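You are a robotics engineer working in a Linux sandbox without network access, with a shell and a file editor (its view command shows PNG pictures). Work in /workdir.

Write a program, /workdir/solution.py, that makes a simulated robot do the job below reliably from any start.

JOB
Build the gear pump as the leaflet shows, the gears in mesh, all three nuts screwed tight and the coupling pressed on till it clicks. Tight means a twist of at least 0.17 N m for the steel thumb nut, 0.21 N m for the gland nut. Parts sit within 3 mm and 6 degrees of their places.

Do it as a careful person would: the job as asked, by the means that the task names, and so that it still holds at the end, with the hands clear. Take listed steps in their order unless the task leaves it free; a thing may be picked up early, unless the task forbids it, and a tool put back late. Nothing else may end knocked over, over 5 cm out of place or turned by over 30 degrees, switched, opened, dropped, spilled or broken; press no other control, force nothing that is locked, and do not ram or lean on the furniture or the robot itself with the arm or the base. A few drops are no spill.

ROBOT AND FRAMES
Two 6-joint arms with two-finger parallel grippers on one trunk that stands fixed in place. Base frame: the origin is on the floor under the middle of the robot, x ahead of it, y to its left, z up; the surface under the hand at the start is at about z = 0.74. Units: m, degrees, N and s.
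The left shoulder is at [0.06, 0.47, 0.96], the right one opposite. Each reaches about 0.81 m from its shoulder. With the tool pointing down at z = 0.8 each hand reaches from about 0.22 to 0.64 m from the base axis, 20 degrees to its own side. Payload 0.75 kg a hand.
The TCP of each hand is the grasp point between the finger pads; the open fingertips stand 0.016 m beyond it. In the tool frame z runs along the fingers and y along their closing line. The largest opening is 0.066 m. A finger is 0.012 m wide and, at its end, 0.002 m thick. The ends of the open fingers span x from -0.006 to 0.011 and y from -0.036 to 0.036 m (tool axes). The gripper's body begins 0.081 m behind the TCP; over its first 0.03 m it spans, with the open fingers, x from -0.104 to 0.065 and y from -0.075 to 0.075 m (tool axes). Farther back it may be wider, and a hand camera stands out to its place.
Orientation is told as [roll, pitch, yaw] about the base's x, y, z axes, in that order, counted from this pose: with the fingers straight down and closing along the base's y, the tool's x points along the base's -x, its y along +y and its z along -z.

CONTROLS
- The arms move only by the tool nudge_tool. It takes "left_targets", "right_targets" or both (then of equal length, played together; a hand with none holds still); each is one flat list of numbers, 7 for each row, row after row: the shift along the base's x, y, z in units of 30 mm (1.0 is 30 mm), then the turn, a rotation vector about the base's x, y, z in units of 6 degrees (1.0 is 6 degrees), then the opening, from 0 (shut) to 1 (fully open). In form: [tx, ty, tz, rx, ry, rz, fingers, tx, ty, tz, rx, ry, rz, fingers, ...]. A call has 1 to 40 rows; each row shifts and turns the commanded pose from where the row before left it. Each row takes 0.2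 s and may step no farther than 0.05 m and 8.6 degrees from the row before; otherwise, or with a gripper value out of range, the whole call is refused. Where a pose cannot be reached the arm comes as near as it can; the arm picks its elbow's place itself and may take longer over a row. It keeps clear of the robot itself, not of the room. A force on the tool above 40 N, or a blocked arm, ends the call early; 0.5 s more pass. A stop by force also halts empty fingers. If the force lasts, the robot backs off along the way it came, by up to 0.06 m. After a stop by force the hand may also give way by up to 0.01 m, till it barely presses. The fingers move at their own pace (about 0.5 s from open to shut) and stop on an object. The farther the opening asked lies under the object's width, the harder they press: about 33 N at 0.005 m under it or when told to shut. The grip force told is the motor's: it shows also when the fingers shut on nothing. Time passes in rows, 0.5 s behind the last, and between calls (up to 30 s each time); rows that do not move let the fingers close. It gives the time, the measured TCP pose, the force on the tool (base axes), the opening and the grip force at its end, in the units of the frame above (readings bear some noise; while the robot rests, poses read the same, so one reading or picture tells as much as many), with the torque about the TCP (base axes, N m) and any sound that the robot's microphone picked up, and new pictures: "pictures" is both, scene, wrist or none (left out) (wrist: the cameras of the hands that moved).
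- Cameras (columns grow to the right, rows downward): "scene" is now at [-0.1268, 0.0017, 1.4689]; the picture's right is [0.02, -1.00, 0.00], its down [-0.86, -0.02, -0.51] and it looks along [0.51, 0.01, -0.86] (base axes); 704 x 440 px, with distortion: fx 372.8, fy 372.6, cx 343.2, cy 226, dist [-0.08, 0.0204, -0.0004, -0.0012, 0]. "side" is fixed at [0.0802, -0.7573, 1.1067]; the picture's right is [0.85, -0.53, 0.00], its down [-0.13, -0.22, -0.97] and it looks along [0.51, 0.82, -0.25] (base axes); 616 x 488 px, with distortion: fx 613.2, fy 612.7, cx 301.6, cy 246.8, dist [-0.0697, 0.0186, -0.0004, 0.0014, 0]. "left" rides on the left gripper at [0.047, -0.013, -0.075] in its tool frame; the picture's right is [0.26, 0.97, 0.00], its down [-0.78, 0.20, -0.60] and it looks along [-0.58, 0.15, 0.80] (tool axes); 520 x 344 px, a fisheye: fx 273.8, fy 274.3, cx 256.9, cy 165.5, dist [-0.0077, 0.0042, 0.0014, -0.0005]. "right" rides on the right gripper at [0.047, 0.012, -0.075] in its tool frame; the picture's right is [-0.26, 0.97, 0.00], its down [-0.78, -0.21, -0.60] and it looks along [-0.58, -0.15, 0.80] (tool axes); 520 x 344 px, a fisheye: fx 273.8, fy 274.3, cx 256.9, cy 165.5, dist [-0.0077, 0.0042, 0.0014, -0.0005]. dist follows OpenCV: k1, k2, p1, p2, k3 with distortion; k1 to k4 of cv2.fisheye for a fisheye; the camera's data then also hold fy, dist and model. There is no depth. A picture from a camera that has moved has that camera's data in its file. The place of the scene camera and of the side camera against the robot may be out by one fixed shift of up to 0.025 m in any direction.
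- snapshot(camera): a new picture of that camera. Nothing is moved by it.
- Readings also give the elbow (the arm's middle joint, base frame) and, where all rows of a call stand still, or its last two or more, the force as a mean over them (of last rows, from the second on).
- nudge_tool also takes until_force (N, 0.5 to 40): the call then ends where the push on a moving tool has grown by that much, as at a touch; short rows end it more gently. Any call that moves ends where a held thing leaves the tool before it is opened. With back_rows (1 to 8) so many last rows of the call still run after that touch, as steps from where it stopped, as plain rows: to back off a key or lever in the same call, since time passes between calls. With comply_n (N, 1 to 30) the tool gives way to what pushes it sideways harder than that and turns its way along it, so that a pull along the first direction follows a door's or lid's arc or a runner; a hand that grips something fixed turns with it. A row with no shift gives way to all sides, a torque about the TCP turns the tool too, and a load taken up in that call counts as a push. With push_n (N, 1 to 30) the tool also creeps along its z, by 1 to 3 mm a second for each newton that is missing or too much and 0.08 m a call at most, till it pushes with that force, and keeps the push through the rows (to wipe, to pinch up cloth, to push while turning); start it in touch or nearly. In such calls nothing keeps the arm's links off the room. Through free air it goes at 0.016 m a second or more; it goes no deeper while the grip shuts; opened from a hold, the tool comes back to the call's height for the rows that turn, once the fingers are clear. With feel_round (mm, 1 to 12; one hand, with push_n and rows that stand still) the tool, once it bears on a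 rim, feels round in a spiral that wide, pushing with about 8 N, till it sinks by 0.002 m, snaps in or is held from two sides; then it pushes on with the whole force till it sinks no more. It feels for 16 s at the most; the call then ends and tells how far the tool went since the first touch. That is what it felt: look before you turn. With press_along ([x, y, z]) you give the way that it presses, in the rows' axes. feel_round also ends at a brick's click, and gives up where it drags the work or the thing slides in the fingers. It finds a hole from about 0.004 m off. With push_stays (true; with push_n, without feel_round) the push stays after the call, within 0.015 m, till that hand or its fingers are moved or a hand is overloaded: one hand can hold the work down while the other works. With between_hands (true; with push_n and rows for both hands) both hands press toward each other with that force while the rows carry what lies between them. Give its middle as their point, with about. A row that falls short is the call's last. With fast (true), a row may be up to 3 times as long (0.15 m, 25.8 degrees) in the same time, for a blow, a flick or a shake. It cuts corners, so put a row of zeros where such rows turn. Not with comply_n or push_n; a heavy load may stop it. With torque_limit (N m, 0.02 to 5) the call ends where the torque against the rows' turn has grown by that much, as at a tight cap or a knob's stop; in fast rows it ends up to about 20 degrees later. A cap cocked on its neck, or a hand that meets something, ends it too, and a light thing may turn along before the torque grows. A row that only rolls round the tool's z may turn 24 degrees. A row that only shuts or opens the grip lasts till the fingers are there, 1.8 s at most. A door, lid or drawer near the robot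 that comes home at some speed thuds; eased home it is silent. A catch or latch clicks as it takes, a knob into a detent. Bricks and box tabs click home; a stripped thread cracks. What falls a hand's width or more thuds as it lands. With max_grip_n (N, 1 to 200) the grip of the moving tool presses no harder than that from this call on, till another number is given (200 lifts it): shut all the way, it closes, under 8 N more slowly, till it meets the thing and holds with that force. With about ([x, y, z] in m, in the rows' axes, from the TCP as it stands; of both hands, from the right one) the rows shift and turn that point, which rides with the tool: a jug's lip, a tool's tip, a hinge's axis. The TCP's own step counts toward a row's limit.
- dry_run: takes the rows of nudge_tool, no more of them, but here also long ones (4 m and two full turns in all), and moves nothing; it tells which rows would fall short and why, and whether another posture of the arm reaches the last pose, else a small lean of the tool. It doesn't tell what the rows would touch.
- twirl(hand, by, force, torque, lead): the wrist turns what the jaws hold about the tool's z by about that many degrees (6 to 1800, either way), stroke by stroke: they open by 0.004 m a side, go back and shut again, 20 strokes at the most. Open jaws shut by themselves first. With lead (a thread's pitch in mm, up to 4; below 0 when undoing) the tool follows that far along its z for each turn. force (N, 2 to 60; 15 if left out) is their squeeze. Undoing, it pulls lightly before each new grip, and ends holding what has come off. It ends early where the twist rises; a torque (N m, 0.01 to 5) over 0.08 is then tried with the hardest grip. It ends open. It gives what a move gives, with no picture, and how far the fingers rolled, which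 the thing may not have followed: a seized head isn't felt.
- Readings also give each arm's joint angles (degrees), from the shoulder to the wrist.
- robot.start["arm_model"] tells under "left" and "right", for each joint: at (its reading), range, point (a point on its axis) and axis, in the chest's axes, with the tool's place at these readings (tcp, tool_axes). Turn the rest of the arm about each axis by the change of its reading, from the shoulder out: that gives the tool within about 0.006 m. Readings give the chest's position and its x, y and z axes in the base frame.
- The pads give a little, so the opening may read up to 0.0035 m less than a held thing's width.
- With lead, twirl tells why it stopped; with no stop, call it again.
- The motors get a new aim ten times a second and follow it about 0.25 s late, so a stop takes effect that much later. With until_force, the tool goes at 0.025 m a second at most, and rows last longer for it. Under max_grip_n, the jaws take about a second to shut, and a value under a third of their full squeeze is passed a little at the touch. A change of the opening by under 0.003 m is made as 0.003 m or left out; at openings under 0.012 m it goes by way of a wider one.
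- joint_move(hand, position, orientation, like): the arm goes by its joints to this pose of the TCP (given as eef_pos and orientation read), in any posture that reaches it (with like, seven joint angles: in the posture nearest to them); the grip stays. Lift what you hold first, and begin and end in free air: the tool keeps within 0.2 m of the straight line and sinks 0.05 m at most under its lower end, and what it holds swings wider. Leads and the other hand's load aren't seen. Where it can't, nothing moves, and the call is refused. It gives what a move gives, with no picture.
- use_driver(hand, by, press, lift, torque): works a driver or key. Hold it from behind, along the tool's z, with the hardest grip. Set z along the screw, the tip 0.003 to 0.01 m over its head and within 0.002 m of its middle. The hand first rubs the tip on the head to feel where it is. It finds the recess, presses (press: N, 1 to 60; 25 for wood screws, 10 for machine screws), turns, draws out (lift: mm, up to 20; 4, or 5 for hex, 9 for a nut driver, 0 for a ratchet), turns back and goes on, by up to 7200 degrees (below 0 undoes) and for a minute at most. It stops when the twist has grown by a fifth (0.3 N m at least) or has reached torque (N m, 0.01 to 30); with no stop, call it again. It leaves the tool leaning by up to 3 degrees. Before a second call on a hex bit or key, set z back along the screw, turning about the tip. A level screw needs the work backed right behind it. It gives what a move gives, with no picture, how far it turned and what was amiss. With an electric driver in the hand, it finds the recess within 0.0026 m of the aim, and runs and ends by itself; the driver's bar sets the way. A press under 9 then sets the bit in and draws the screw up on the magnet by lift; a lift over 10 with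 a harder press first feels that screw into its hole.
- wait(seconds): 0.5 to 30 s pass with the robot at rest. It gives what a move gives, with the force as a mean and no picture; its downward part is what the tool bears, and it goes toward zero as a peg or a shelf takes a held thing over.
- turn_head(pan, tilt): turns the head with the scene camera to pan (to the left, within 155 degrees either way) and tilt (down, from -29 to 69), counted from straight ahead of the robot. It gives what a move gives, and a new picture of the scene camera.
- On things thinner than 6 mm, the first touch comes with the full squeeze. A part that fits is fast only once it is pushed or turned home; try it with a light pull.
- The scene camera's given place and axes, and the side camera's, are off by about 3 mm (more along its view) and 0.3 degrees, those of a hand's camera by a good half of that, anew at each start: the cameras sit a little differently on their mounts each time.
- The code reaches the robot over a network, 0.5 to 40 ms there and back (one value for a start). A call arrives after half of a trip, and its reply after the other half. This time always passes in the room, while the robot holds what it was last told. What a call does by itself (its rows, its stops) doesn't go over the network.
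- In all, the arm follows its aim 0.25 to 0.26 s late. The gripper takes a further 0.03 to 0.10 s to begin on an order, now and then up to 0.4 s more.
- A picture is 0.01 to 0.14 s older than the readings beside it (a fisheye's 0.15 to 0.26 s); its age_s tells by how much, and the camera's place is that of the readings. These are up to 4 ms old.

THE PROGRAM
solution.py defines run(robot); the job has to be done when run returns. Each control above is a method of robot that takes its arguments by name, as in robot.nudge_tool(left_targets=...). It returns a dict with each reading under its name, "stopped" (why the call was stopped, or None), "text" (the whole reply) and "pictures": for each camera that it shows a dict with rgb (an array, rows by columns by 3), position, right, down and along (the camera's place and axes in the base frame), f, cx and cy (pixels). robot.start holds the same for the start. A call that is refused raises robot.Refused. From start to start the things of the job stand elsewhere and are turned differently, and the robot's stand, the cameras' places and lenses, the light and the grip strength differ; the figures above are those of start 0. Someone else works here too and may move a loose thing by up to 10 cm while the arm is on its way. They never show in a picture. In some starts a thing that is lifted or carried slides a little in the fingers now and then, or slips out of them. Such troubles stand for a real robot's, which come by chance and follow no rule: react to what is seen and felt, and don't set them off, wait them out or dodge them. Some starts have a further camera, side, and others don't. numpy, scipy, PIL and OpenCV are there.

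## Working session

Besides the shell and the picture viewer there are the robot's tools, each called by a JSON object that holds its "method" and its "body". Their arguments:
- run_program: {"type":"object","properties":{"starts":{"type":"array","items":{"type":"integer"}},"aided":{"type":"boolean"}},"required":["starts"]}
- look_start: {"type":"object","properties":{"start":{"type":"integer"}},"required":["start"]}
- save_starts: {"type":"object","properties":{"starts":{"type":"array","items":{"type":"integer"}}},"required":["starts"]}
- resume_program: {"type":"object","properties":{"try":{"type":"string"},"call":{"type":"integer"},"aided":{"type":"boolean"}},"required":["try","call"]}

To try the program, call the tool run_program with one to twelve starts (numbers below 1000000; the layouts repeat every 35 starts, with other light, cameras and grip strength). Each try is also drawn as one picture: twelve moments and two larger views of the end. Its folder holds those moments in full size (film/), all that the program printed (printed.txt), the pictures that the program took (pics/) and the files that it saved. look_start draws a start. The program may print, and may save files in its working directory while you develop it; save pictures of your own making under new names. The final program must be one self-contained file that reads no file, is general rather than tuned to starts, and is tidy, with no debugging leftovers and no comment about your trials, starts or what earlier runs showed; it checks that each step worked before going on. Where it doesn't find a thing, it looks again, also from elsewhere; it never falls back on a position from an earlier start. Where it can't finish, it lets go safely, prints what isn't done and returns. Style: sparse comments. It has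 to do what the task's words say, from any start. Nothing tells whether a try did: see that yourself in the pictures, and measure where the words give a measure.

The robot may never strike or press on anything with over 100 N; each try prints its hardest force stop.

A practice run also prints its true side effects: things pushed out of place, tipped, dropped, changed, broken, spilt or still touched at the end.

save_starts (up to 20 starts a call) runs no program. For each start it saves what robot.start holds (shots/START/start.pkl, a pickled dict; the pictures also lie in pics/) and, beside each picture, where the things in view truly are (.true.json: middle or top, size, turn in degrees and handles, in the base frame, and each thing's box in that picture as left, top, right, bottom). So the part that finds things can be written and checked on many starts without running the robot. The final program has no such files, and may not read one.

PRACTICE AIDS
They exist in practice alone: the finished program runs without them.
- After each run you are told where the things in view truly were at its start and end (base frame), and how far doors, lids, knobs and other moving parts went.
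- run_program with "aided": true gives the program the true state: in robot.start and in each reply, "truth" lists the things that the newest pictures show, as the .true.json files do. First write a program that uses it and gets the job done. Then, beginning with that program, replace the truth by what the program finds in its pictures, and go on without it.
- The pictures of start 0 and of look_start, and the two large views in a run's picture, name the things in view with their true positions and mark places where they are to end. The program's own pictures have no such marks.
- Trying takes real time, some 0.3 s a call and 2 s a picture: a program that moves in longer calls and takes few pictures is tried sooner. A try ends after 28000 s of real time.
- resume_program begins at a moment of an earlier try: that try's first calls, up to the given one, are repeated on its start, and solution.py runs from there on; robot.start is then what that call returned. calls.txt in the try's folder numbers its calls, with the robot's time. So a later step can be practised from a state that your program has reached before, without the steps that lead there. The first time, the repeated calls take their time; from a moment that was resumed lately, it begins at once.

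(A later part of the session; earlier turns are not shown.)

```bash
cd /workdir && ls && wc -l src/* && cat mk.sh
```

```text
__pycache__
blob.py
exp1.py
exp10.py
exp11.py
exp12.py
exp13.py
exp14.py
exp15.py
exp16.py
exp17.py
exp18.py
exp19.py
exp2.py
exp20.py
exp21.py
exp22.py
exp23.py
exp24.py
exp25.py
exp26.py
exp27.py
exp28.py
exp29.py
exp3.py
exp4.py
exp5.py
exp6.py
exp7.py
exp8.py
exp9.py
lib1.py
lib2.py
lib3.py
mk.sh
pics
runs
shots
solution.py
src
src_043
src_old
start0
tools
  102 src/a_geom.py
  251 src/b_vision.py
  105 src/c_models.py
   77 src/c_survey.py
  110 src/d_chain.py
  202 src/e_arm.py
   73 src/f_plan.py
  190 src/g_bench.py
  363 src/h_handling.py
  366 src/i_parts.py
   83 src/j_job.py
 1922 total
#!/bin/sh
# dev build; "./mk.sh final" leaves the hooks out
if [ "$1" = final ]; then cat src/[a-y]_*.py > solution.py; else cat src/[a-y]_*.py tools/hooks.py "$@" > solution.py; fi
python3 -m py_compile solution.py
```

```bash
cd /workdir && cat src/a_geom.py src/b_vision.py src/d_chain.py
```

```text
"""Builds the gear pump with two soft arms, steering each hand by its own camera."""
import contextlib
import functools
import itertools
import re

import cv2
import numpy as np
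from scipy import ndimage
from scipy.spatial import ConvexHull, cKDTree
from scipy.spatial.transform import Rotation

MM = 1e-3
DEG = np.pi / 180
DOWN = np.diag([-1.0, 1.0, -1.0])
UP = np.array([0.0, 0.0, 1.0])
TABLE = 0.74


# ---------------------------------------------------------------- geometry

def rot(vector):
    return cv2.Rodrigues(np.asarray(vector, float))[0]


def rotvec(matrix):
    return Rotation.from_matrix(matrix).as_rotvec()


def frame(p=(0, 0, 0), R=np.eye(3)):
    T = np.eye(4)
    T[:3, :3], T[:3, 3] = R, p
    return T


def inv(T):
    return frame(-T[:3, :3].T @ T[:3, 3], T[:3, :3].T)


def apply(T, points):
    return np.asarray(points) @ T[:3, :3].T + T[:3, 3]


def step(v):
    return frame(v[:3], rot(v[3:]))


def unstep(T):
    return np.r_[T[:3, 3], rotvec(T[:3, :3])]


def adjoint(T):
    """Carries a small step in frame T over to T's parent frame."""
    R = T[:3, :3]
    return np.block([[R, np.cross(T[:3, 3], R.T).T], [np.zeros((3, 3)), R]])


def upright(p, yaw=0.0):
    return frame(p, rot(UP * yaw))


def shifted(T, d):
    return frame(T[:3, 3] + d, T[:3, :3])


def yaw_of(T):
    return np.arctan2(T[1, 0] - T[0, 1], T[0, 0] + T[1, 1])


def tilt_of(T):
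    return np.arccos(np.clip(T[2, 2], -1, 1))


def wrap(angle, period=2 * np.pi):
    return (angle + period / 2) % period - period / 2


def unit(v):
    return v / (np.linalg.norm(v, axis=-1, keepdims=True) + 1e-12)


def spread(*sigma):
    """Covariance of a pose from its sigmas: three in mm, three in degrees."""
    return np.diag((np.array(sigma, float) * np.repeat([MM, DEG], 3)) ** 2)


def turned(T, point, vector):
    return frame(point, rot(vector)) @ frame(-point) @ T


def heading_of(tool):
    return np.arctan2(-tool[0, 1], tool[1, 1])


def bearing(d):
    return np.arctan2(d[1], d[0])


def leaning(p, heading, lean):
    """Tool pose with level jaws, its fingers leaning from straight down toward heading."""
    return frame(p, rot(UP * heading) @ rot([0, -lean, 0]) @ DOWN)


# ---------------------------------------------------------------- pictures

class View:
    """One picture with its lens model."""

    def __init__(self, picture):
        self.rgb = np.asarray(picture["rgb"], np.float32)
        self.focal = np.array([picture["f"], picture.get("fy", picture["f"])])
        self.centre = np.array([picture["cx"], picture["cy"]])
        self.dist = np.r_[np.asarray(picture.get("dist", []), float), np.zeros(5)]
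        self.fisheye = picture.get("model") == "fisheye"
        u, _, v = np.linalg.svd(np.array([picture[k] for k in ("right", "down", "along")], float).T)
        self.pose = frame(picture["position"], u @ v)
        self.free = np.zeros(self.rgb.shape[:2], np.uint8)
        self.free[3:-3, 3:-3] = 1
        soft = np.sqrt(cv2.GaussianBlur(self.rgb, (0, 0), 0.7) + 8)
        soft *= 10 / np.percentile(soft, 75, axis=(0, 1))
        self.dx = cv2.Scharr(soft.astype(np.float32), -1, 1, 0) / 32
        self.dy = cv2.Scharr(soft.astype(np.float32), -1, 0, 1) / 32
        self.noise = float(np.median(np.abs(self.dx))) * 1.5 + 0.005

    def project(self, X):
        d = self.dist
        if self.fisheye:
            r = np.hypot(X[..., 0], X[..., 1]) + 1e-12
            a = np.arctan2(r, X[..., 2])
            xy = X[..., :2] * (a * np.polyval([*d[3::-1], 1], a * a) / r)[..., None]
        else:
            xy = X[..., :2] / np.maximum(X[..., 2:], 1e-3)
            xy = xy + self._radial(xy)
        return xy * self.focal + self.centre

    def _radial(self, xy):
        d, x, y = self.dist, xy[..., 0], xy[..., 1]
        r2 = np.minimum(x * x + y * y, 3.0)
        k = r2 * (d[0] + r2 * (d[1] + r2 * d[4]))
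        return np.stack([x * k + 2 * d[2] * x * y + d[3] * (r2 + 2 * x * x),
                         y * k + 2 * d[3] * x * y + d[2] * (r2 + 2 * y * y)], -1)

    def rays(self, uv):
        bent = (np.asarray(uv, float) - self.centre) / self.focal
        if self.fisheye:
            r = np.linalg.norm(bent, axis=-1, keepdims=True) + 1e-12
            a = r
            for _ in range(5):
                a = r / np.polyval([*self.dist[3::-1], 1], a * a)
            return np.concatenate([bent / r * np.sin(a), np.cos(a)], -1)
        xy = bent
        for _ in range(10):
            xy = bent - self._radial(xy)
        return unit(np.concatenate([xy, np.ones_like(xy[..., :1])], -1))

    def pixels(self, points):
        return self.project(apply(inv(self.pose), points))

    def on_level(self, uv, z):
        ray = self.rays(uv) @ self.pose[:3, :3].T
        return self.pose[:3, 3] + ray * (z - self.pose[2, 3]) / np.minimum(ray[..., 2:], -1e-3)

    def sample(self, image, uv, mode=cv2.INTER_LINEAR):
        uv = np.asarray(uv, np.float32)
        flat = uv.reshape(-1, uv.shape[-2], 2) if uv.ndim > 2 else uv[None]
        out = cv2.remap(image, flat[..., 0], flat[..., 1], mode)
        return out.reshape(uv.shape[:-1] + image.shape[2:])

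    def is_free(self, uv):
        return self.sample(self.free, uv, cv2.INTER_NEAREST) > 0

    def cover(self, X, margin=3):
        """Marks the picture of the convex hull of X (camera axes) as hidden."""
        i, j = np.triu_indices(len(X), 1)
        t = np.linspace(0, 1, 7)[:, None, None]
        X = (X[i] * t + X[j] * (1 - t)).reshape(-1, 3)
        hull = cv2.convexHull(np.round(self.project(X[X[:, 2] > 0])).astype(np.int32))
        cv2.fillConvexPoly(self.free, hull, 0)
        cv2.polylines(self.free, [hull], True, 0, 2 * margin)

    def contrast(self, uv, normal, sign):
        """Edge strength across normal; sign says whether the far side is brighter (0: either)."""
        g = (self.sample(self.dx, uv, cv2.INTER_CUBIC) * normal[..., :1]
             + self.sample(self.dy, uv, cv2.INTER_CUBIC) * normal[..., 1:])
        return np.where(g.sum(-1) * sign < 0, 0, np.linalg.norm(g, axis=-1)) * self.is_free(uv)


# ---------------------------------------------------------------- shapes and their fit

def circle(x, y, r, n=40):
    a = np.arange(n) * 2 * np.pi / n
    return np.stack([x + r * np.cos(a), y + r * np.sin(a)], 1)


class Shape:
    """Edges and convex blocks of a thing, given in mm; outlines run anticlockwise."""

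    def __init__(self):
        self.edges = np.zeros((0, 8))
        self.blocks = []
        self.cloud = np.zeros((0, 3))

    def line(self, points, sign=0, weight=1.0, closed=True, gap=1.0):
        points = np.asarray(points, float)
        if closed:
            points = np.vstack([points, points[:1]])
        along = np.r_[0, np.cumsum(np.linalg.norm(np.diff(points, axis=0), axis=1))]
        n = max(3, int(along[-1] / gap))
        s = (np.arange(n) + 0.5) * along[-1] / n
        k = np.searchsorted(along, s) - 1
        tangent = unit(points[k + 1] - points[k])
        at = points[k] + tangent * (s - along[k])[:, None]
        self.edges = np.vstack([self.edges, np.c_[at * MM, tangent, np.full(n, sign), np.full(n, weight)]])
        return self

    def rim(self, outline, z, sign=0, weight=1.0):
        return self.line(np.c_[outline, np.full(len(outline), z)], sign, weight)

    def block(self, outline, z0, z1, top=1.0, foot=1.0, side=1.0):
        for z, weight in ((z1, top), (z0, foot)):
            if weight:
                self.rim(outline, z, weight=weight)
        outline = outline * MM
        run = np.roll(outline, -1, 0) - outline
        normal = unit(np.c_[run[:, 1], -run[:, 0]])
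        planes = np.vstack([np.c_[normal, np.zeros(len(run)), (normal * outline).sum(1)],
                            [0, 0, 1, z1 * MM], [0, 0, -1, -z0 * MM]])
        self.blocks.append((outline, planes, z0 * MM, z1 * MM, side))
        grid = np.mgrid[tuple(slice(a, b, 4 * MM) for a, b in zip(outline.min(0), outline.max(0)))].reshape(2, -1).T
        top = grid[(grid @ normal.T < planes[:-2, 3]).all(1)]
        wall = np.vstack([p + np.outer(np.arange(0, 1, min(1, 3 * MM / np.linalg.norm(d))), d) for p, d in zip(outline, run)])
        wall = wall[::max(1, int(2 * MM * len(wall) / np.linalg.norm(run, axis=1).sum()))]
        self.cloud = np.vstack([self.cloud, np.c_[top, np.full(len(top), z1 * MM)]]
                               + [np.c_[wall, np.full(len(wall), z * MM)] for z in np.arange(z1, z0, -4.0)])
        return self

    def outline_from(self, eye):
        """All edges, with the blocks' upright silhouettes as they are seen from eye."""
        rows = [self.edges]
        for outline, planes, z0, z1, side in self.blocks:
            facing = planes[:-2, :3] @ eye > planes[:-2, 3]
            for k in np.nonzero(facing != np.roll(facing, 1))[0] if side else ():
                z = np.arange(z0 + MM, z1 - 0.9 * MM, MM)
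                rows.append(np.array([[*outline[k], h, 0, 0, 1, 0, side] for h in z]).reshape(-1, 8))
        return np.vstack(rows)

    def hides(self, eye, points):
        hidden = np.zeros(len(points), bool)
        for _, planes, *_ in self.blocks:
            start = planes[:, :3] @ eye - planes[:, 3] + 0.15 * MM
            rate = (points - eye) @ planes[:, :3].T
            t = -start / np.where(np.abs(rate) < 1e-12, 1e-12, rate)
            enter = np.where(rate < 0, t, 0).max(1)
            hidden |= enter < np.minimum(np.where(rate >= 0, t, 1).min(1), 1)
        return hidden


class Outline:
    """The visible edge points of some placed shapes, in the frame that is being fitted."""

    def __init__(self, view, T, things, screens=(), spacing=2.5):
        eye = inv(T)[:3, 3]
        rows = []
        for shape, place in things:
            e = shape.outline_from(apply(inv(place), eye))
            rows.append(np.c_[apply(place, e[:, :3]), e[:, 3:6] @ place[:3, :3].T, e[:, 6:]])
        e = np.vstack(rows)
        X = apply(T, e[:, :3])
        uv = view.project(X)
        run = view.project(apply(T, e[:, :3] + e[:, 3:6] * MM)) - uv
        length = np.linalg.norm(run, axis=1)
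        keep = view.is_free(uv) & (X[:, 2] > 0.01)
        keep &= np.diff(np.floor(np.cumsum(np.minimum(length / spacing, 1))), prepend=0) > 0
        for shape, place in [*things, *screens]:
            k = np.nonzero(keep)[0]
            keep[k] = ~shape.hides(apply(inv(place), eye), apply(inv(place), e[k, :3]))
        self.points, self.sign, self.weight = e[keep, :3], e[keep, 6], e[keep, 7]
        self.uv, self.tangent = uv[keep], unit(run[keep])
        self.normal = np.c_[-self.tangent[:, 1], self.tangent[:, 0]]

    def __len__(self):
        return len(self.points)

    def slopes(self, view, T):
        """Picture motion of each point for a small step of the frame."""
        moved = [view.project(apply(T @ step(d), self.points)) for d in np.eye(6) * 1e-5]
        return (np.stack(moved, -1) - self.uv[..., None]) / 1e-5

    def match(self, view, reach):
        """Offset along the normal to the likeliest edge within reach pixels, and its quality."""
        s = np.arange(-reach - 1, reach + 1.01, 0.5)
        uv = self.uv[:, None] + s[:, None] * self.normal[:, None]
        g = np.mean([view.contrast(uv + t * self.tangent[:, None], self.normal[:, None], self.sign[:, None])
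                     for t in (-1.0, 0.0, 1.0)], 0)
        a, b, c = g[:, :-2], g[:, 1:-1], g[:, 2:]
        quality = b * b / (b * b + (5 * view.noise) ** 2) * ((b > a) & (b >= c) & (np.minimum(a, c) > 0))
        k = (quality * b ** 0.3 * np.exp(-(s[1:-1] / reach) ** 2)).argmax(1)
        i = np.arange(len(k))
        a, b, c = a[i, k], b[i, k], c[i, k]
        return s[1:-1][k] + 0.25 * (a - c) / np.minimum(a - 2 * b + c, -1e-9), quality[i, k]

    def shifts(self, view, reach, count):
        """The picture shifts at which the outline lies best on edges."""
        s = np.arange(-reach, reach + 0.1, 1.0)
        grid = np.stack(np.meshgrid(s, s), -1).reshape(-1, 2)
        k = np.unique(np.linspace(0, len(self) - 1, 250).astype(int))
        g = view.contrast(self.uv[k, None] + grid, self.normal[k, None], self.sign[k, None])
        score = (self.weight[k] @ (g / (g + 8 * view.noise))).reshape(len(s), len(s))
        score = cv2.GaussianBlur(score, (0, 0), 0.8)
        peaks = np.nonzero((score == ndimage.maximum_filter(score, 5)).ravel())[0]
        return grid[peaks[np.argsort(-score.ravel()[peaks])[:count]]]


class Fit:
    """A fitted pose; info is what the picture tells of it, support the share of edges found."""

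    def __init__(self, pose, info=np.zeros((6, 6)), support=0.0, count=0.0, strain=0.0):
        self.pose, self.info, self.support, self.count, self.strain = pose, info, support, count, strain


def fit(view, guess, cov, things, screens=(), search=0, tries=3, reach=4.0):
    """Fits the pose (world axes) of placed shapes; cov is the doubt about guess in its own axes."""
    T0 = inv(view.pose) @ guess
    prior = np.linalg.inv(cov + np.eye(6) * 1e-12)

    def outline(T):
        back = inv(view.pose @ T)
        return Outline(view, T, things, [(shape, back @ place) for shape, place in screens])

    def settle(T):
        for r in (reach, reach, (reach + 2) / 2, 2.0, 1.5, 1.5):
            o = outline(T)
            if len(o) < 8:
                return Fit(guess)
            offset, quality = o.match(view, r)
            J = np.einsum("ni,nij->nj", o.normal, o.slopes(view, T))
            off, d = unstep(inv(T0) @ T), np.zeros(6)
            for width in (r, r / 2, r / 3, r / 3):
                w = o.weight * quality / (1 + ((offset - J @ d) / width) ** 2) ** 2
                info = (J.T * w) @ J / 0.8 ** 2
                d = np.linalg.solve(info + prior, (J.T * w) @ offset / 0.8 ** 2 - prior @ off)
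            T = T @ step(d)
        found = (o.weight * quality) @ (np.abs(offset - J @ d) < 0.8)
        return Fit(view.pose @ T, info, found / o.weight.sum(), found, (off + d) @ prior @ (off + d))

    starts = [T0]
    o = outline(T0)
    if search and len(o) >= 8:
        J = o.slopes(view, T0).reshape(-1, 6)
        gain = np.linalg.solve(J.T @ J * 10 / len(o) + prior, J.T * 10 / len(o))
        starts += [T0 @ step(gain @ np.tile(s, len(o))) for s in o.shifts(view, search, tries)]
    return max((settle(T) for T in starts), key=lambda f: f.count * f.support - 0.5 * f.strain)



# ---------------------------------------------------------------- kinematics

class Chain:
    """An arm's six joints, with the errors between its read and its true pose as a Kalman state."""

    JOINTS = [0, 1, 3, 4, 5, 6]
    ERRORS = np.r_[np.array([1.0, 1.2, 1.2, 3, 3, 3.5]) * DEG, 0.4 * DEG, 0.4 * DEG,
                   [12 * MM] * 3, 0.4 * DEG, 0.4 * DEG, 1.0 * DEG, [0.7 * MM] * 3, [0.15 * DEG] * 3]

    def __init__(self, start, side):
        model = start["arm_model"][side]
        chest = frame(start["chest position"], np.array(start["chest axes"]).T)
        self.zero = np.array(model["at"])[self.JOINTS] * DEG
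        self.limits = np.array(model["range"])[self.JOINTS] * DEG
        self.points = apply(chest, np.array(model["point"])[self.JOINTS])
        self.axes = unit(np.array(model["axis"])[self.JOINTS] @ chest[:3, :3].T)
        u, _, v = np.linalg.svd(np.array(model["tool_axes"]).T)
        self.tool = chest @ frame(model["tcp"], u @ v)
        self.shoulder = self.points[1]
        self.error = np.zeros(len(self.ERRORS))
        self.cov = np.diag(self.ERRORS ** 2)

    def links(self, q):
        """The tool's pose as the motors read it, and each joint's axis and place."""
        R, p, axes, points = np.eye(3), np.zeros(3), np.zeros((6, 3)), np.zeros((6, 3))
        for j, angle in enumerate(q - self.zero):
            axes[j], points[j] = R @ self.axes[j], R @ self.points[j] + p
            R = R @ rot(self.axes[j] * angle)
            p = points[j] - R @ self.points[j]
        return frame(p, R) @ self.tool, axes, points

    def read(self, q):
        return self.links(q)[0]

    def forward(self, q):
        """The read pose and its Jacobian."""
        T, axes, points = self.links(q)
        return T, np.vstack([np.cross(axes, T[:3, 3] - points).T, axes.T])

    def load(self, q):
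        """The arm's weight about each joint, as a lever in metres."""
        T, axes, points = self.links(q)
        masses = [(0.75, points[2], 2), (1.1, apply(T, [0, 0, -0.2]), 3), (1.0, apply(T, [0, 0, -0.12]), 5)]
        return sum(m * np.cross(axes, at - points)[:, 2] * (np.arange(6) < n) for m, at, n in masses)

    def lever(self, q, point):
        T, axes, points = self.links(q)
        return np.cross(axes, apply(T, point) - points)[:, 2]

    def true(self, q, error=None):
        e = self.error if error is None else error
        lever = self.forward(q)[1][2, 1:3] / 0.5
        T = self.read(q + e[:6] + np.r_[0, e[6:8] * lever, 0, 0, 0])
        return frame(self.shoulder) @ step(e[8:14]) @ frame(-self.shoulder) @ T @ step(e[14:])

    def solve(self, goal, q, pose=None, damping=1e-7):
        """Joint angles near q that give the goal, or None."""
        q = np.array(q, float)
        for _ in range(40):
            T, J = self.forward(q)
            T = pose(q) if pose else T
            miss = np.r_[goal[:3, 3] - T[:3, 3], rotvec(goal[:3, :3] @ T[:3, :3].T)]
            if np.abs(miss).max() < (2e-5 if pose else 1e-7):
                return q
            d = np.linalg.solve(J.T @ J + damping * np.eye(6), J.T @ miss)
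            q += d * min(1, 0.4 / np.abs(d).max())
        return q if np.abs(miss).max() < 1e-3 else None

    def angles(self, reply, side):
        """Joint angles that agree best with both rounded readings, of the joints and of the tool."""
        q = np.array(reply[side + "_joint angles"])[self.JOINTS] * DEG
        R = Rotation.from_euler("xyz", reply[side + "_orientation"], degrees=True).as_matrix() @ DOWN
        T, J = self.forward(q)
        weight = np.repeat([0.04 * DEG / (0.05 * MM), 1], 3)
        miss = np.r_[reply[side + "_eef_pos"] - T[:3, 3], rotvec(R @ T[:3, :3].T)] * weight
        return q + np.linalg.lstsq(np.vstack([J * weight[:, None], np.eye(6)]), np.r_[miss, np.zeros(6)], rcond=None)[0]

    def stretch(self, pose):
        """Distance from the shoulder to the wrist."""
        return np.linalg.norm(apply(pose, [0, 0, -0.2]) - self.shoulder)

    def posture(self, goal):
        """The joint angles for a true pose, with the wrist bent the usual way, or None."""
        toward = apply(goal, [0, 0, -0.2]) - self.shoulder
        seed = np.r_[np.arctan2(toward[1], toward[0]) * self.axes[0, 2], 0.6, 1.3, 0.1, 0.6, 0.0]
        q = self.solve(goal, seed, self.true)
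        if q is not None and wrap(q[4]) < 0:
            q = self.solve(goal, np.r_[q[:3], q[3] + np.pi, -q[4], q[5] + np.pi], self.true)
        return None if q is None else wrap(q)

    def doubt(self, q, place):
        """How a place seen from the hand moves with each error, and its covariance."""
        back, seen = inv(place), inv(self.true(q)) @ place
        H = np.transpose([unstep(back @ self.true(q, self.error + d) @ seen) for d in np.eye(len(self.error)) * 1e-5]) / 1e-5
        return H, H @ self.cov @ H.T

    def learn(self, q, place, found):
        """Corrects the errors by a fit of something whose place is known."""
        self.cov[14:, 14:] += spread(0.1, 0.1, 0.1, 0.03, 0.03, 0.03)
        seen, before = inv(self.true(q)) @ found.pose, self.error
        for _ in range(2):
            H, cov = self.doubt(q, place)
            miss = unstep(inv(place) @ self.true(q) @ seen) - H @ (self.error - before)
            cov += spread(0.15, 0.15, 0.15, 0.1, 0.1, 0.05)
            gain = self.cov @ H.T @ np.linalg.solve(np.eye(6) + found.info @ cov, found.info)
            self.error = before - gain @ miss
        self.cov = self.cov - gain @ H @ self.cov
        self.cov = (self.cov + self.cov.T) / 2
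```

```bash
cd /workdir && cat src/e_arm.py src/f_plan.py
```

```text
# ---------------------------------------------------------------- the arms

HEAVY = 2.0


class Trouble(Exception):
    """A step didn't work."""


class Slipped(Trouble):
    """The fingers have lost what they held."""


class Blocked(Trouble):
    """A move has been stopped."""


class Arm:
    """Moves one soft arm to true poses: each joint is led by as much as weight and friction hold it back."""

    OPEN = 0.066
    LIFTS = 0.555  # farther out, the shoulder can't raise a heavy part
    DROOP = np.array([0, 1.0, 0.73, 7.4, 3.7, 0]) * DEG
    PLAY = np.array([0.11, 0.21, 0.3, 0.1, 0.15, 0.1]) * DEG
    PLAY_BY_LOAD = np.array([0, 0.51, 0, 0, 0, 0]) * DEG
    GIVE = np.array([0, 0.28, 0.17, 0.3, 0.4, 5.0]) * DEG

    def __init__(self, robot, side):
        self.robot, self.side = robot, side
        self.chain = Chain(robot.start, side)
        self.trim = np.zeros(12)
        self.trim_cov = np.diag(np.array([0.02, 0.08, 0.08, 0.06, 0.06, 0.03, 0.03, 0.1, 0.08, 0.05, 0.05, 0.05]) * DEG) ** 2
        self.opening, self.span, self.parked, self.clicked = self.OPEN, 0.0, False, False
        self.weight, self.push, self.centre, self.bare = 0.0, 0.0, np.zeros(3), None
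        self.note(robot.start)
        self.aim, self.lost = self.q + self.band(self.q)[0], True
        picture = robot.start["pictures"][side]
        self.lens = inv(self.chain.read(self.q)) @ View(picture).pose
        self.lens_doubt = spread(1.2, 1.2, 2, 0.12, 0.12, 0.12)
        self.find_lens(picture)

    def note(self, reply):
        self.reply = reply
        self.q = self.chain.angles(reply, self.side)
        self.pose = self.chain.true(self.q)
        self.width = reply[self.side + "_grip_width"]
        self.force = np.array(reply.get(self.side + "_mean force", reply[self.side + "_wrist_force"]))
        self.twist = reply[self.side + "_moment"][2]
        self.clicked |= bool(re.search(r"heard:.*(snap|click)", reply.get("text", "")))

    def out(self, pose):
        return np.linalg.norm(pose[:2, 3] - self.chain.shoulder[:2])

    def find_lens(self, picture):
        """Finds how the camera sits on the hand from the edges of the fingers."""
        view, A = View(picture), adjoint(self.lens)
        view.pose = self.lens
        found = fit(view, HERE, A @ self.lens_doubt @ A.T, [(finger_shape(self.width), HERE)], search=12, reach=5)
        if found.support > 0.7:
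            self.lens = inv(found.pose) @ self.lens
            self.lens_doubt = np.linalg.inv(np.linalg.inv(self.lens_doubt) + A.T @ found.info @ A)

    def look(self):
        self.drive([], still=1, pictures="wrist")
        view = View(self.reply["pictures"][self.side])
        view.pose = self.pose @ self.lens
        for hull in finger_hulls(self.width):
            view.cover(apply(inv(self.lens), hull))
        return view

    def band(self, q):
        """Middle and half width of the range of leads within which each joint stays put."""
        load = self.chain.load(q)
        cargo = self.GIVE * (self.weight - self.push) * self.chain.lever(q, self.centre)
        return (self.DROOP * load + cargo + self.trim[:6],
                self.PLAY + self.PLAY_BY_LOAD * np.abs(load + cargo / DEG * 0.6) + self.trim[6:])

    def carry(self, weight, centre=np.zeros(3)):
        """Tells of a load in the hand; what is learnt under a heavy one is forgotten with it."""
        if self.weight > HEAVY:
            self.trim, self.trim_cov, self.chain.error, self.chain.cov = self.bare
        if weight > HEAVY:
            self.bare = [a.copy() for a in (self.trim, self.trim_cov, self.chain.error, self.chain.cov)]
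            self.chain.cov[14:, 14:] += spread(0.4, 0.4, 0.4, 0.1, 0.1, 0.1)
        self.weight, self.push, self.centre = weight, 0.0, centre
        self.pose = self.chain.true(self.q)

    def learn_band(self, ways):
        k = np.nonzero(ways)[0]
        middle, half = self.band(self.q)
        back = np.linalg.pinv(self.chain.forward(self.q)[1])[k]
        noise = back @ spread(0.6, 0.6, 0.6, 0.23, 0.23, 0.23) @ back.T + np.eye(len(k)) * (0.06 * DEG) ** 2
        H = np.c_[np.eye(6), np.diag(ways)][k]
        self.trim_cov[:6, :6] += np.eye(6) * (0.015 * DEG) ** 2
        self.trim_cov += np.diag(np.array([0, 2, 1, 1, 1, 2, 0, 0, 0, 0, 0, 0]) * 0.01 * DEG * self.weight) ** 2
        miss, cov = (self.aim - self.q - middle - half * ways)[k], H @ self.trim_cov @ H.T + noise
        if len(k) and miss @ np.linalg.solve(cov, miss) < 25:
            gain = self.trim_cov @ H.T @ np.linalg.inv(cov)
            self.trim += gain @ miss
            self.trim_cov -= gain @ H @ self.trim_cov
        elif len(k):
            self.trim_cov[k, k] += (0.3 * miss) ** 2

    def drive(self, aims, still=0, **options):
        """Sends commanded joint angles as rows."""
        rows, last = [], self.chain.read(self.aim)
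        for aim in aims:
            T = self.chain.read(aim)
            row = np.r_[(T[:3, 3] - last[:3, 3]) / 0.03, rotvec(T[:3, :3] @ last[:3, :3].T) / (6 * DEG)]
            n = int(max(np.linalg.norm(row[:3]) / 1.6, np.linalg.norm(row[3:]) / 1.4)) + 1
            rows += [row / n] * n
            last, self.aim = T, aim
        rows += [np.zeros(6)] * still
        for k in range(0, len(rows), 40):
            flat = [round(float(v), 5) for row in rows[k:k + 40] for v in (*row, self.opening / self.OPEN)]
            self.note(self.robot.nudge_tool(**{self.side + "_targets": flat}, **options))
            stopped = self.reply["stopped"] or ("is now the" in self.reply["text"] and "out of reach")
            if stopped:
                self.jump(self.q)
            if self.width < self.span - 4 * MM:
                raise Slipped(f"the {self.side} hand holds nothing")
            if stopped:
                raise Blocked(stopped)

    def track(self, path, free=True, **options):
        """Follows a path of joint angles, taking up each joint's friction ahead of its motion."""
        at, aims, least = self.q, [], 0.06 * DEG
        ways, spent = np.zeros(6), self.weight > HEAVY and self.out(self.pose) > self.LIFTS + 0.05
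        for k, q in enumerate(path):
            ahead = path[min(k + 2, len(path) - 1)] - at
            ways = np.where(np.abs(ahead) > least, np.sign(ahead), ways)
            ways[1] = max(ways[1], 0) if spent else ways[1]
            middle, half = self.band(q)
            if k == 0 and np.abs(self.q + middle + half * ways - self.aim).max() > 0.5 * DEG:
                aims.append(self.q + middle + 0.8 * half * ways)
            aims.append(q + middle + half * ways)
            at = q
        before = self.q
        self.drive(aims, **options)
        if free:
            self.learn_band(ways * (ways * (self.q - before) > 0.1 * DEG))

    def follow(self, poses, **options):
        path = [self.q]
        for pose in poses:
            path.append(self.chain.solve(pose, path[-1], self.chain.true))
            if path[-1] is None:
                raise Trouble(f"the {self.side} arm can't reach a pose")
        self.track(path[1:], **options)

    def line(self, goal, pace=0.015, **options):
        """A straight way, pace metres a row."""
        start = self.pose
        shift, turn = goal[:3, 3] - start[:3, 3], rotvec(goal[:3, :3] @ start[:3, :3].T)
        n = int(max(np.linalg.norm(shift) / pace, np.linalg.norm(turn) / (7 * DEG))) + 1
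        self.follow([frame(start[:3, 3] + shift * t, rot(turn * t) @ start[:3, :3])
                     for t in np.arange(1, n + 1) / n], **options)

    def rise(self, height, pace=0.005, back=0.0):
        self.line(shifted(self.pose, UP * height - self.pose[:3, 2] * back), pace)

    def descend(self, goal, gain=0.6, pace=0.004):
        """Goes on down to goal's height, mending part of the sideways miss."""
        self.slide((goal[:3, 3] - self.pose[:3, 3]) * [gain, gain, 1], pace)

    def slide(self, shift, pace=0.002, **options):
        """Shifts the commanded pose as it is."""
        n, start = int(np.linalg.norm(shift) / pace) + 1, self.chain.read(self.aim)
        aims = [self.aim]
        for k in range(n):
            aims.append(self.chain.solve(shifted(start, np.multiply(shift, (k + 1) / n)), aims[-1]))
            if aims[-1] is None:
                raise Trouble(f"the {self.side} arm can't reach a pose")
        self.drive(aims[1:], **options)

    def jump(self, q):
        """Goes by the joints; this also makes the commanded pose known again."""
        middle, half = self.band(q)
        self.aim = q + middle + half * np.sign(q - self.q) * (np.abs(q - self.q) > 0.1 * DEG)
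        T = self.chain.read(self.aim)
        try:
            self.note(self.robot.joint_move(
                hand=self.side, position=T[:3, 3].tolist(), like=np.insert(self.aim / DEG, 2, 0).tolist(),
                orientation=Rotation.from_matrix(T[:3, :3] @ DOWN).as_euler("xyz", degrees=True).tolist()))
            self.lost = bool(self.reply["stopped"])
        except self.robot.Refused:
            self.lost = True
        if self.lost:
            self.aim = self.q.copy()

    def open(self, width):
        self.opening, self.span = min(width, self.OPEN), 0.0
        self.drive([], still=1)

    def shut(self, span):
        """Shuts on something that wide, and from then on checks that it is still there."""
        self.opening, self.span = 0.0, span
        self.drive([], still=1)
        if self.width > span + 4 * MM:
            raise Slipped(f"the {self.side} hand has caught something else")


# ---------------------------------------------------------------- where a hand may go

def price(option):
    return option[0]


def cheapest(options):
    return min(options, key=price, default=(np.inf, None, None))


def pinch(point, heading, lean, ahead=0.5 * MM):
    """Tool pose whose lowest finger corners are level with point and a little short of it."""
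    T = leaning(np.zeros(3), heading, lean)
    return shifted(T, point - apply(T, TIP) - ahead * np.array([np.cos(heading), np.sin(heading), 0]))


def viewpoint(arm, target, heading, lean, distance):
    """Tool pose whose camera sees target just ahead of the fingertips."""
    T, eye = leaning(np.zeros(3), heading, lean), arm.lens[:3, 3]
    return shifted(T, target - apply(T, eye + unit(np.array([0.016, 0, 0.016]) - eye) * distance))


class Hand:
    """The hand's hulls at one opening, for telling how near it comes to things."""

    def __init__(self, width):
        hulls = finger_hulls(width) + HAND_HULLS
        self.margins = np.array([0, 0, 2, 2, 2, 2]) * MM
        self.planes = [np.unique(ConvexHull(hull).equations.round(6), axis=0) for hull in hulls]
        self.corners = np.vstack(hulls[2:])

    def clearance(self, pose, cloud):
        cloud = cloud[cloud[:, 2] > apply(pose, TIP)[2] - MM]
        local = apply(inv(pose), cloud[np.linalg.norm(cloud - apply(pose, [0, 0, -0.06]), axis=1) < 0.16])
        gaps = [(local @ planes[:, :3].T + planes[:, 3]).max(1).min(initial=1.0) for planes in self.planes]
        return min((gaps - self.margins).min(), apply(pose, self.corners)[:, 2].min() - TABLE - 4 * MM)


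@functools.lru_cache(maxsize=None)
def hand(width):
    return Hand(width)


def strain(arm, pose):
    """How awkward a pose is for an arm: 0 is easy, infinite is not to be taken."""
    stretch = arm.chain.stretch(pose)
    if stretch > 0.61:
        return np.inf
    q = arm.chain.posture(pose)
    if q is None:
        return np.inf
    elbow, twist, bend, roll = q[2] / DEG, abs(q[3]) / DEG, q[4] / DEG, abs(q[5]) / DEG
    if q[1] > 67.5 * DEG or elbow < 33 or elbow > 150 or twist > 150 or bend < 17 or bend > 115 or roll > 160:
        return np.inf
    return max(0, 62 - elbow) ** 2 / 300 + max(0, 35 - bend) ** 2 / 150 + (twist / 90) ** 2


def best_heading(arm, place, lean, hand, cloud, headings=None):
    """The cost and heading of the best of the poses place(heading, lean)."""
    if headings is None:
        headings = bearing(place(0, lean)[:3, 3] - arm.chain.shoulder) + np.arange(-72, 73, 6) * DEG
    best = np.inf, None
    for heading in headings:
        pose = place(heading, lean)
        cost = strain(arm, pose)
        if cost < best[0]:
            gap = hand.clearance(pose, cloud) / MM
            cost += np.inf if gap < 1.5 else max(0, 7 - gap) ** 2 / 5
        if cost < best[0]:
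            best = cost, heading
    return best
```

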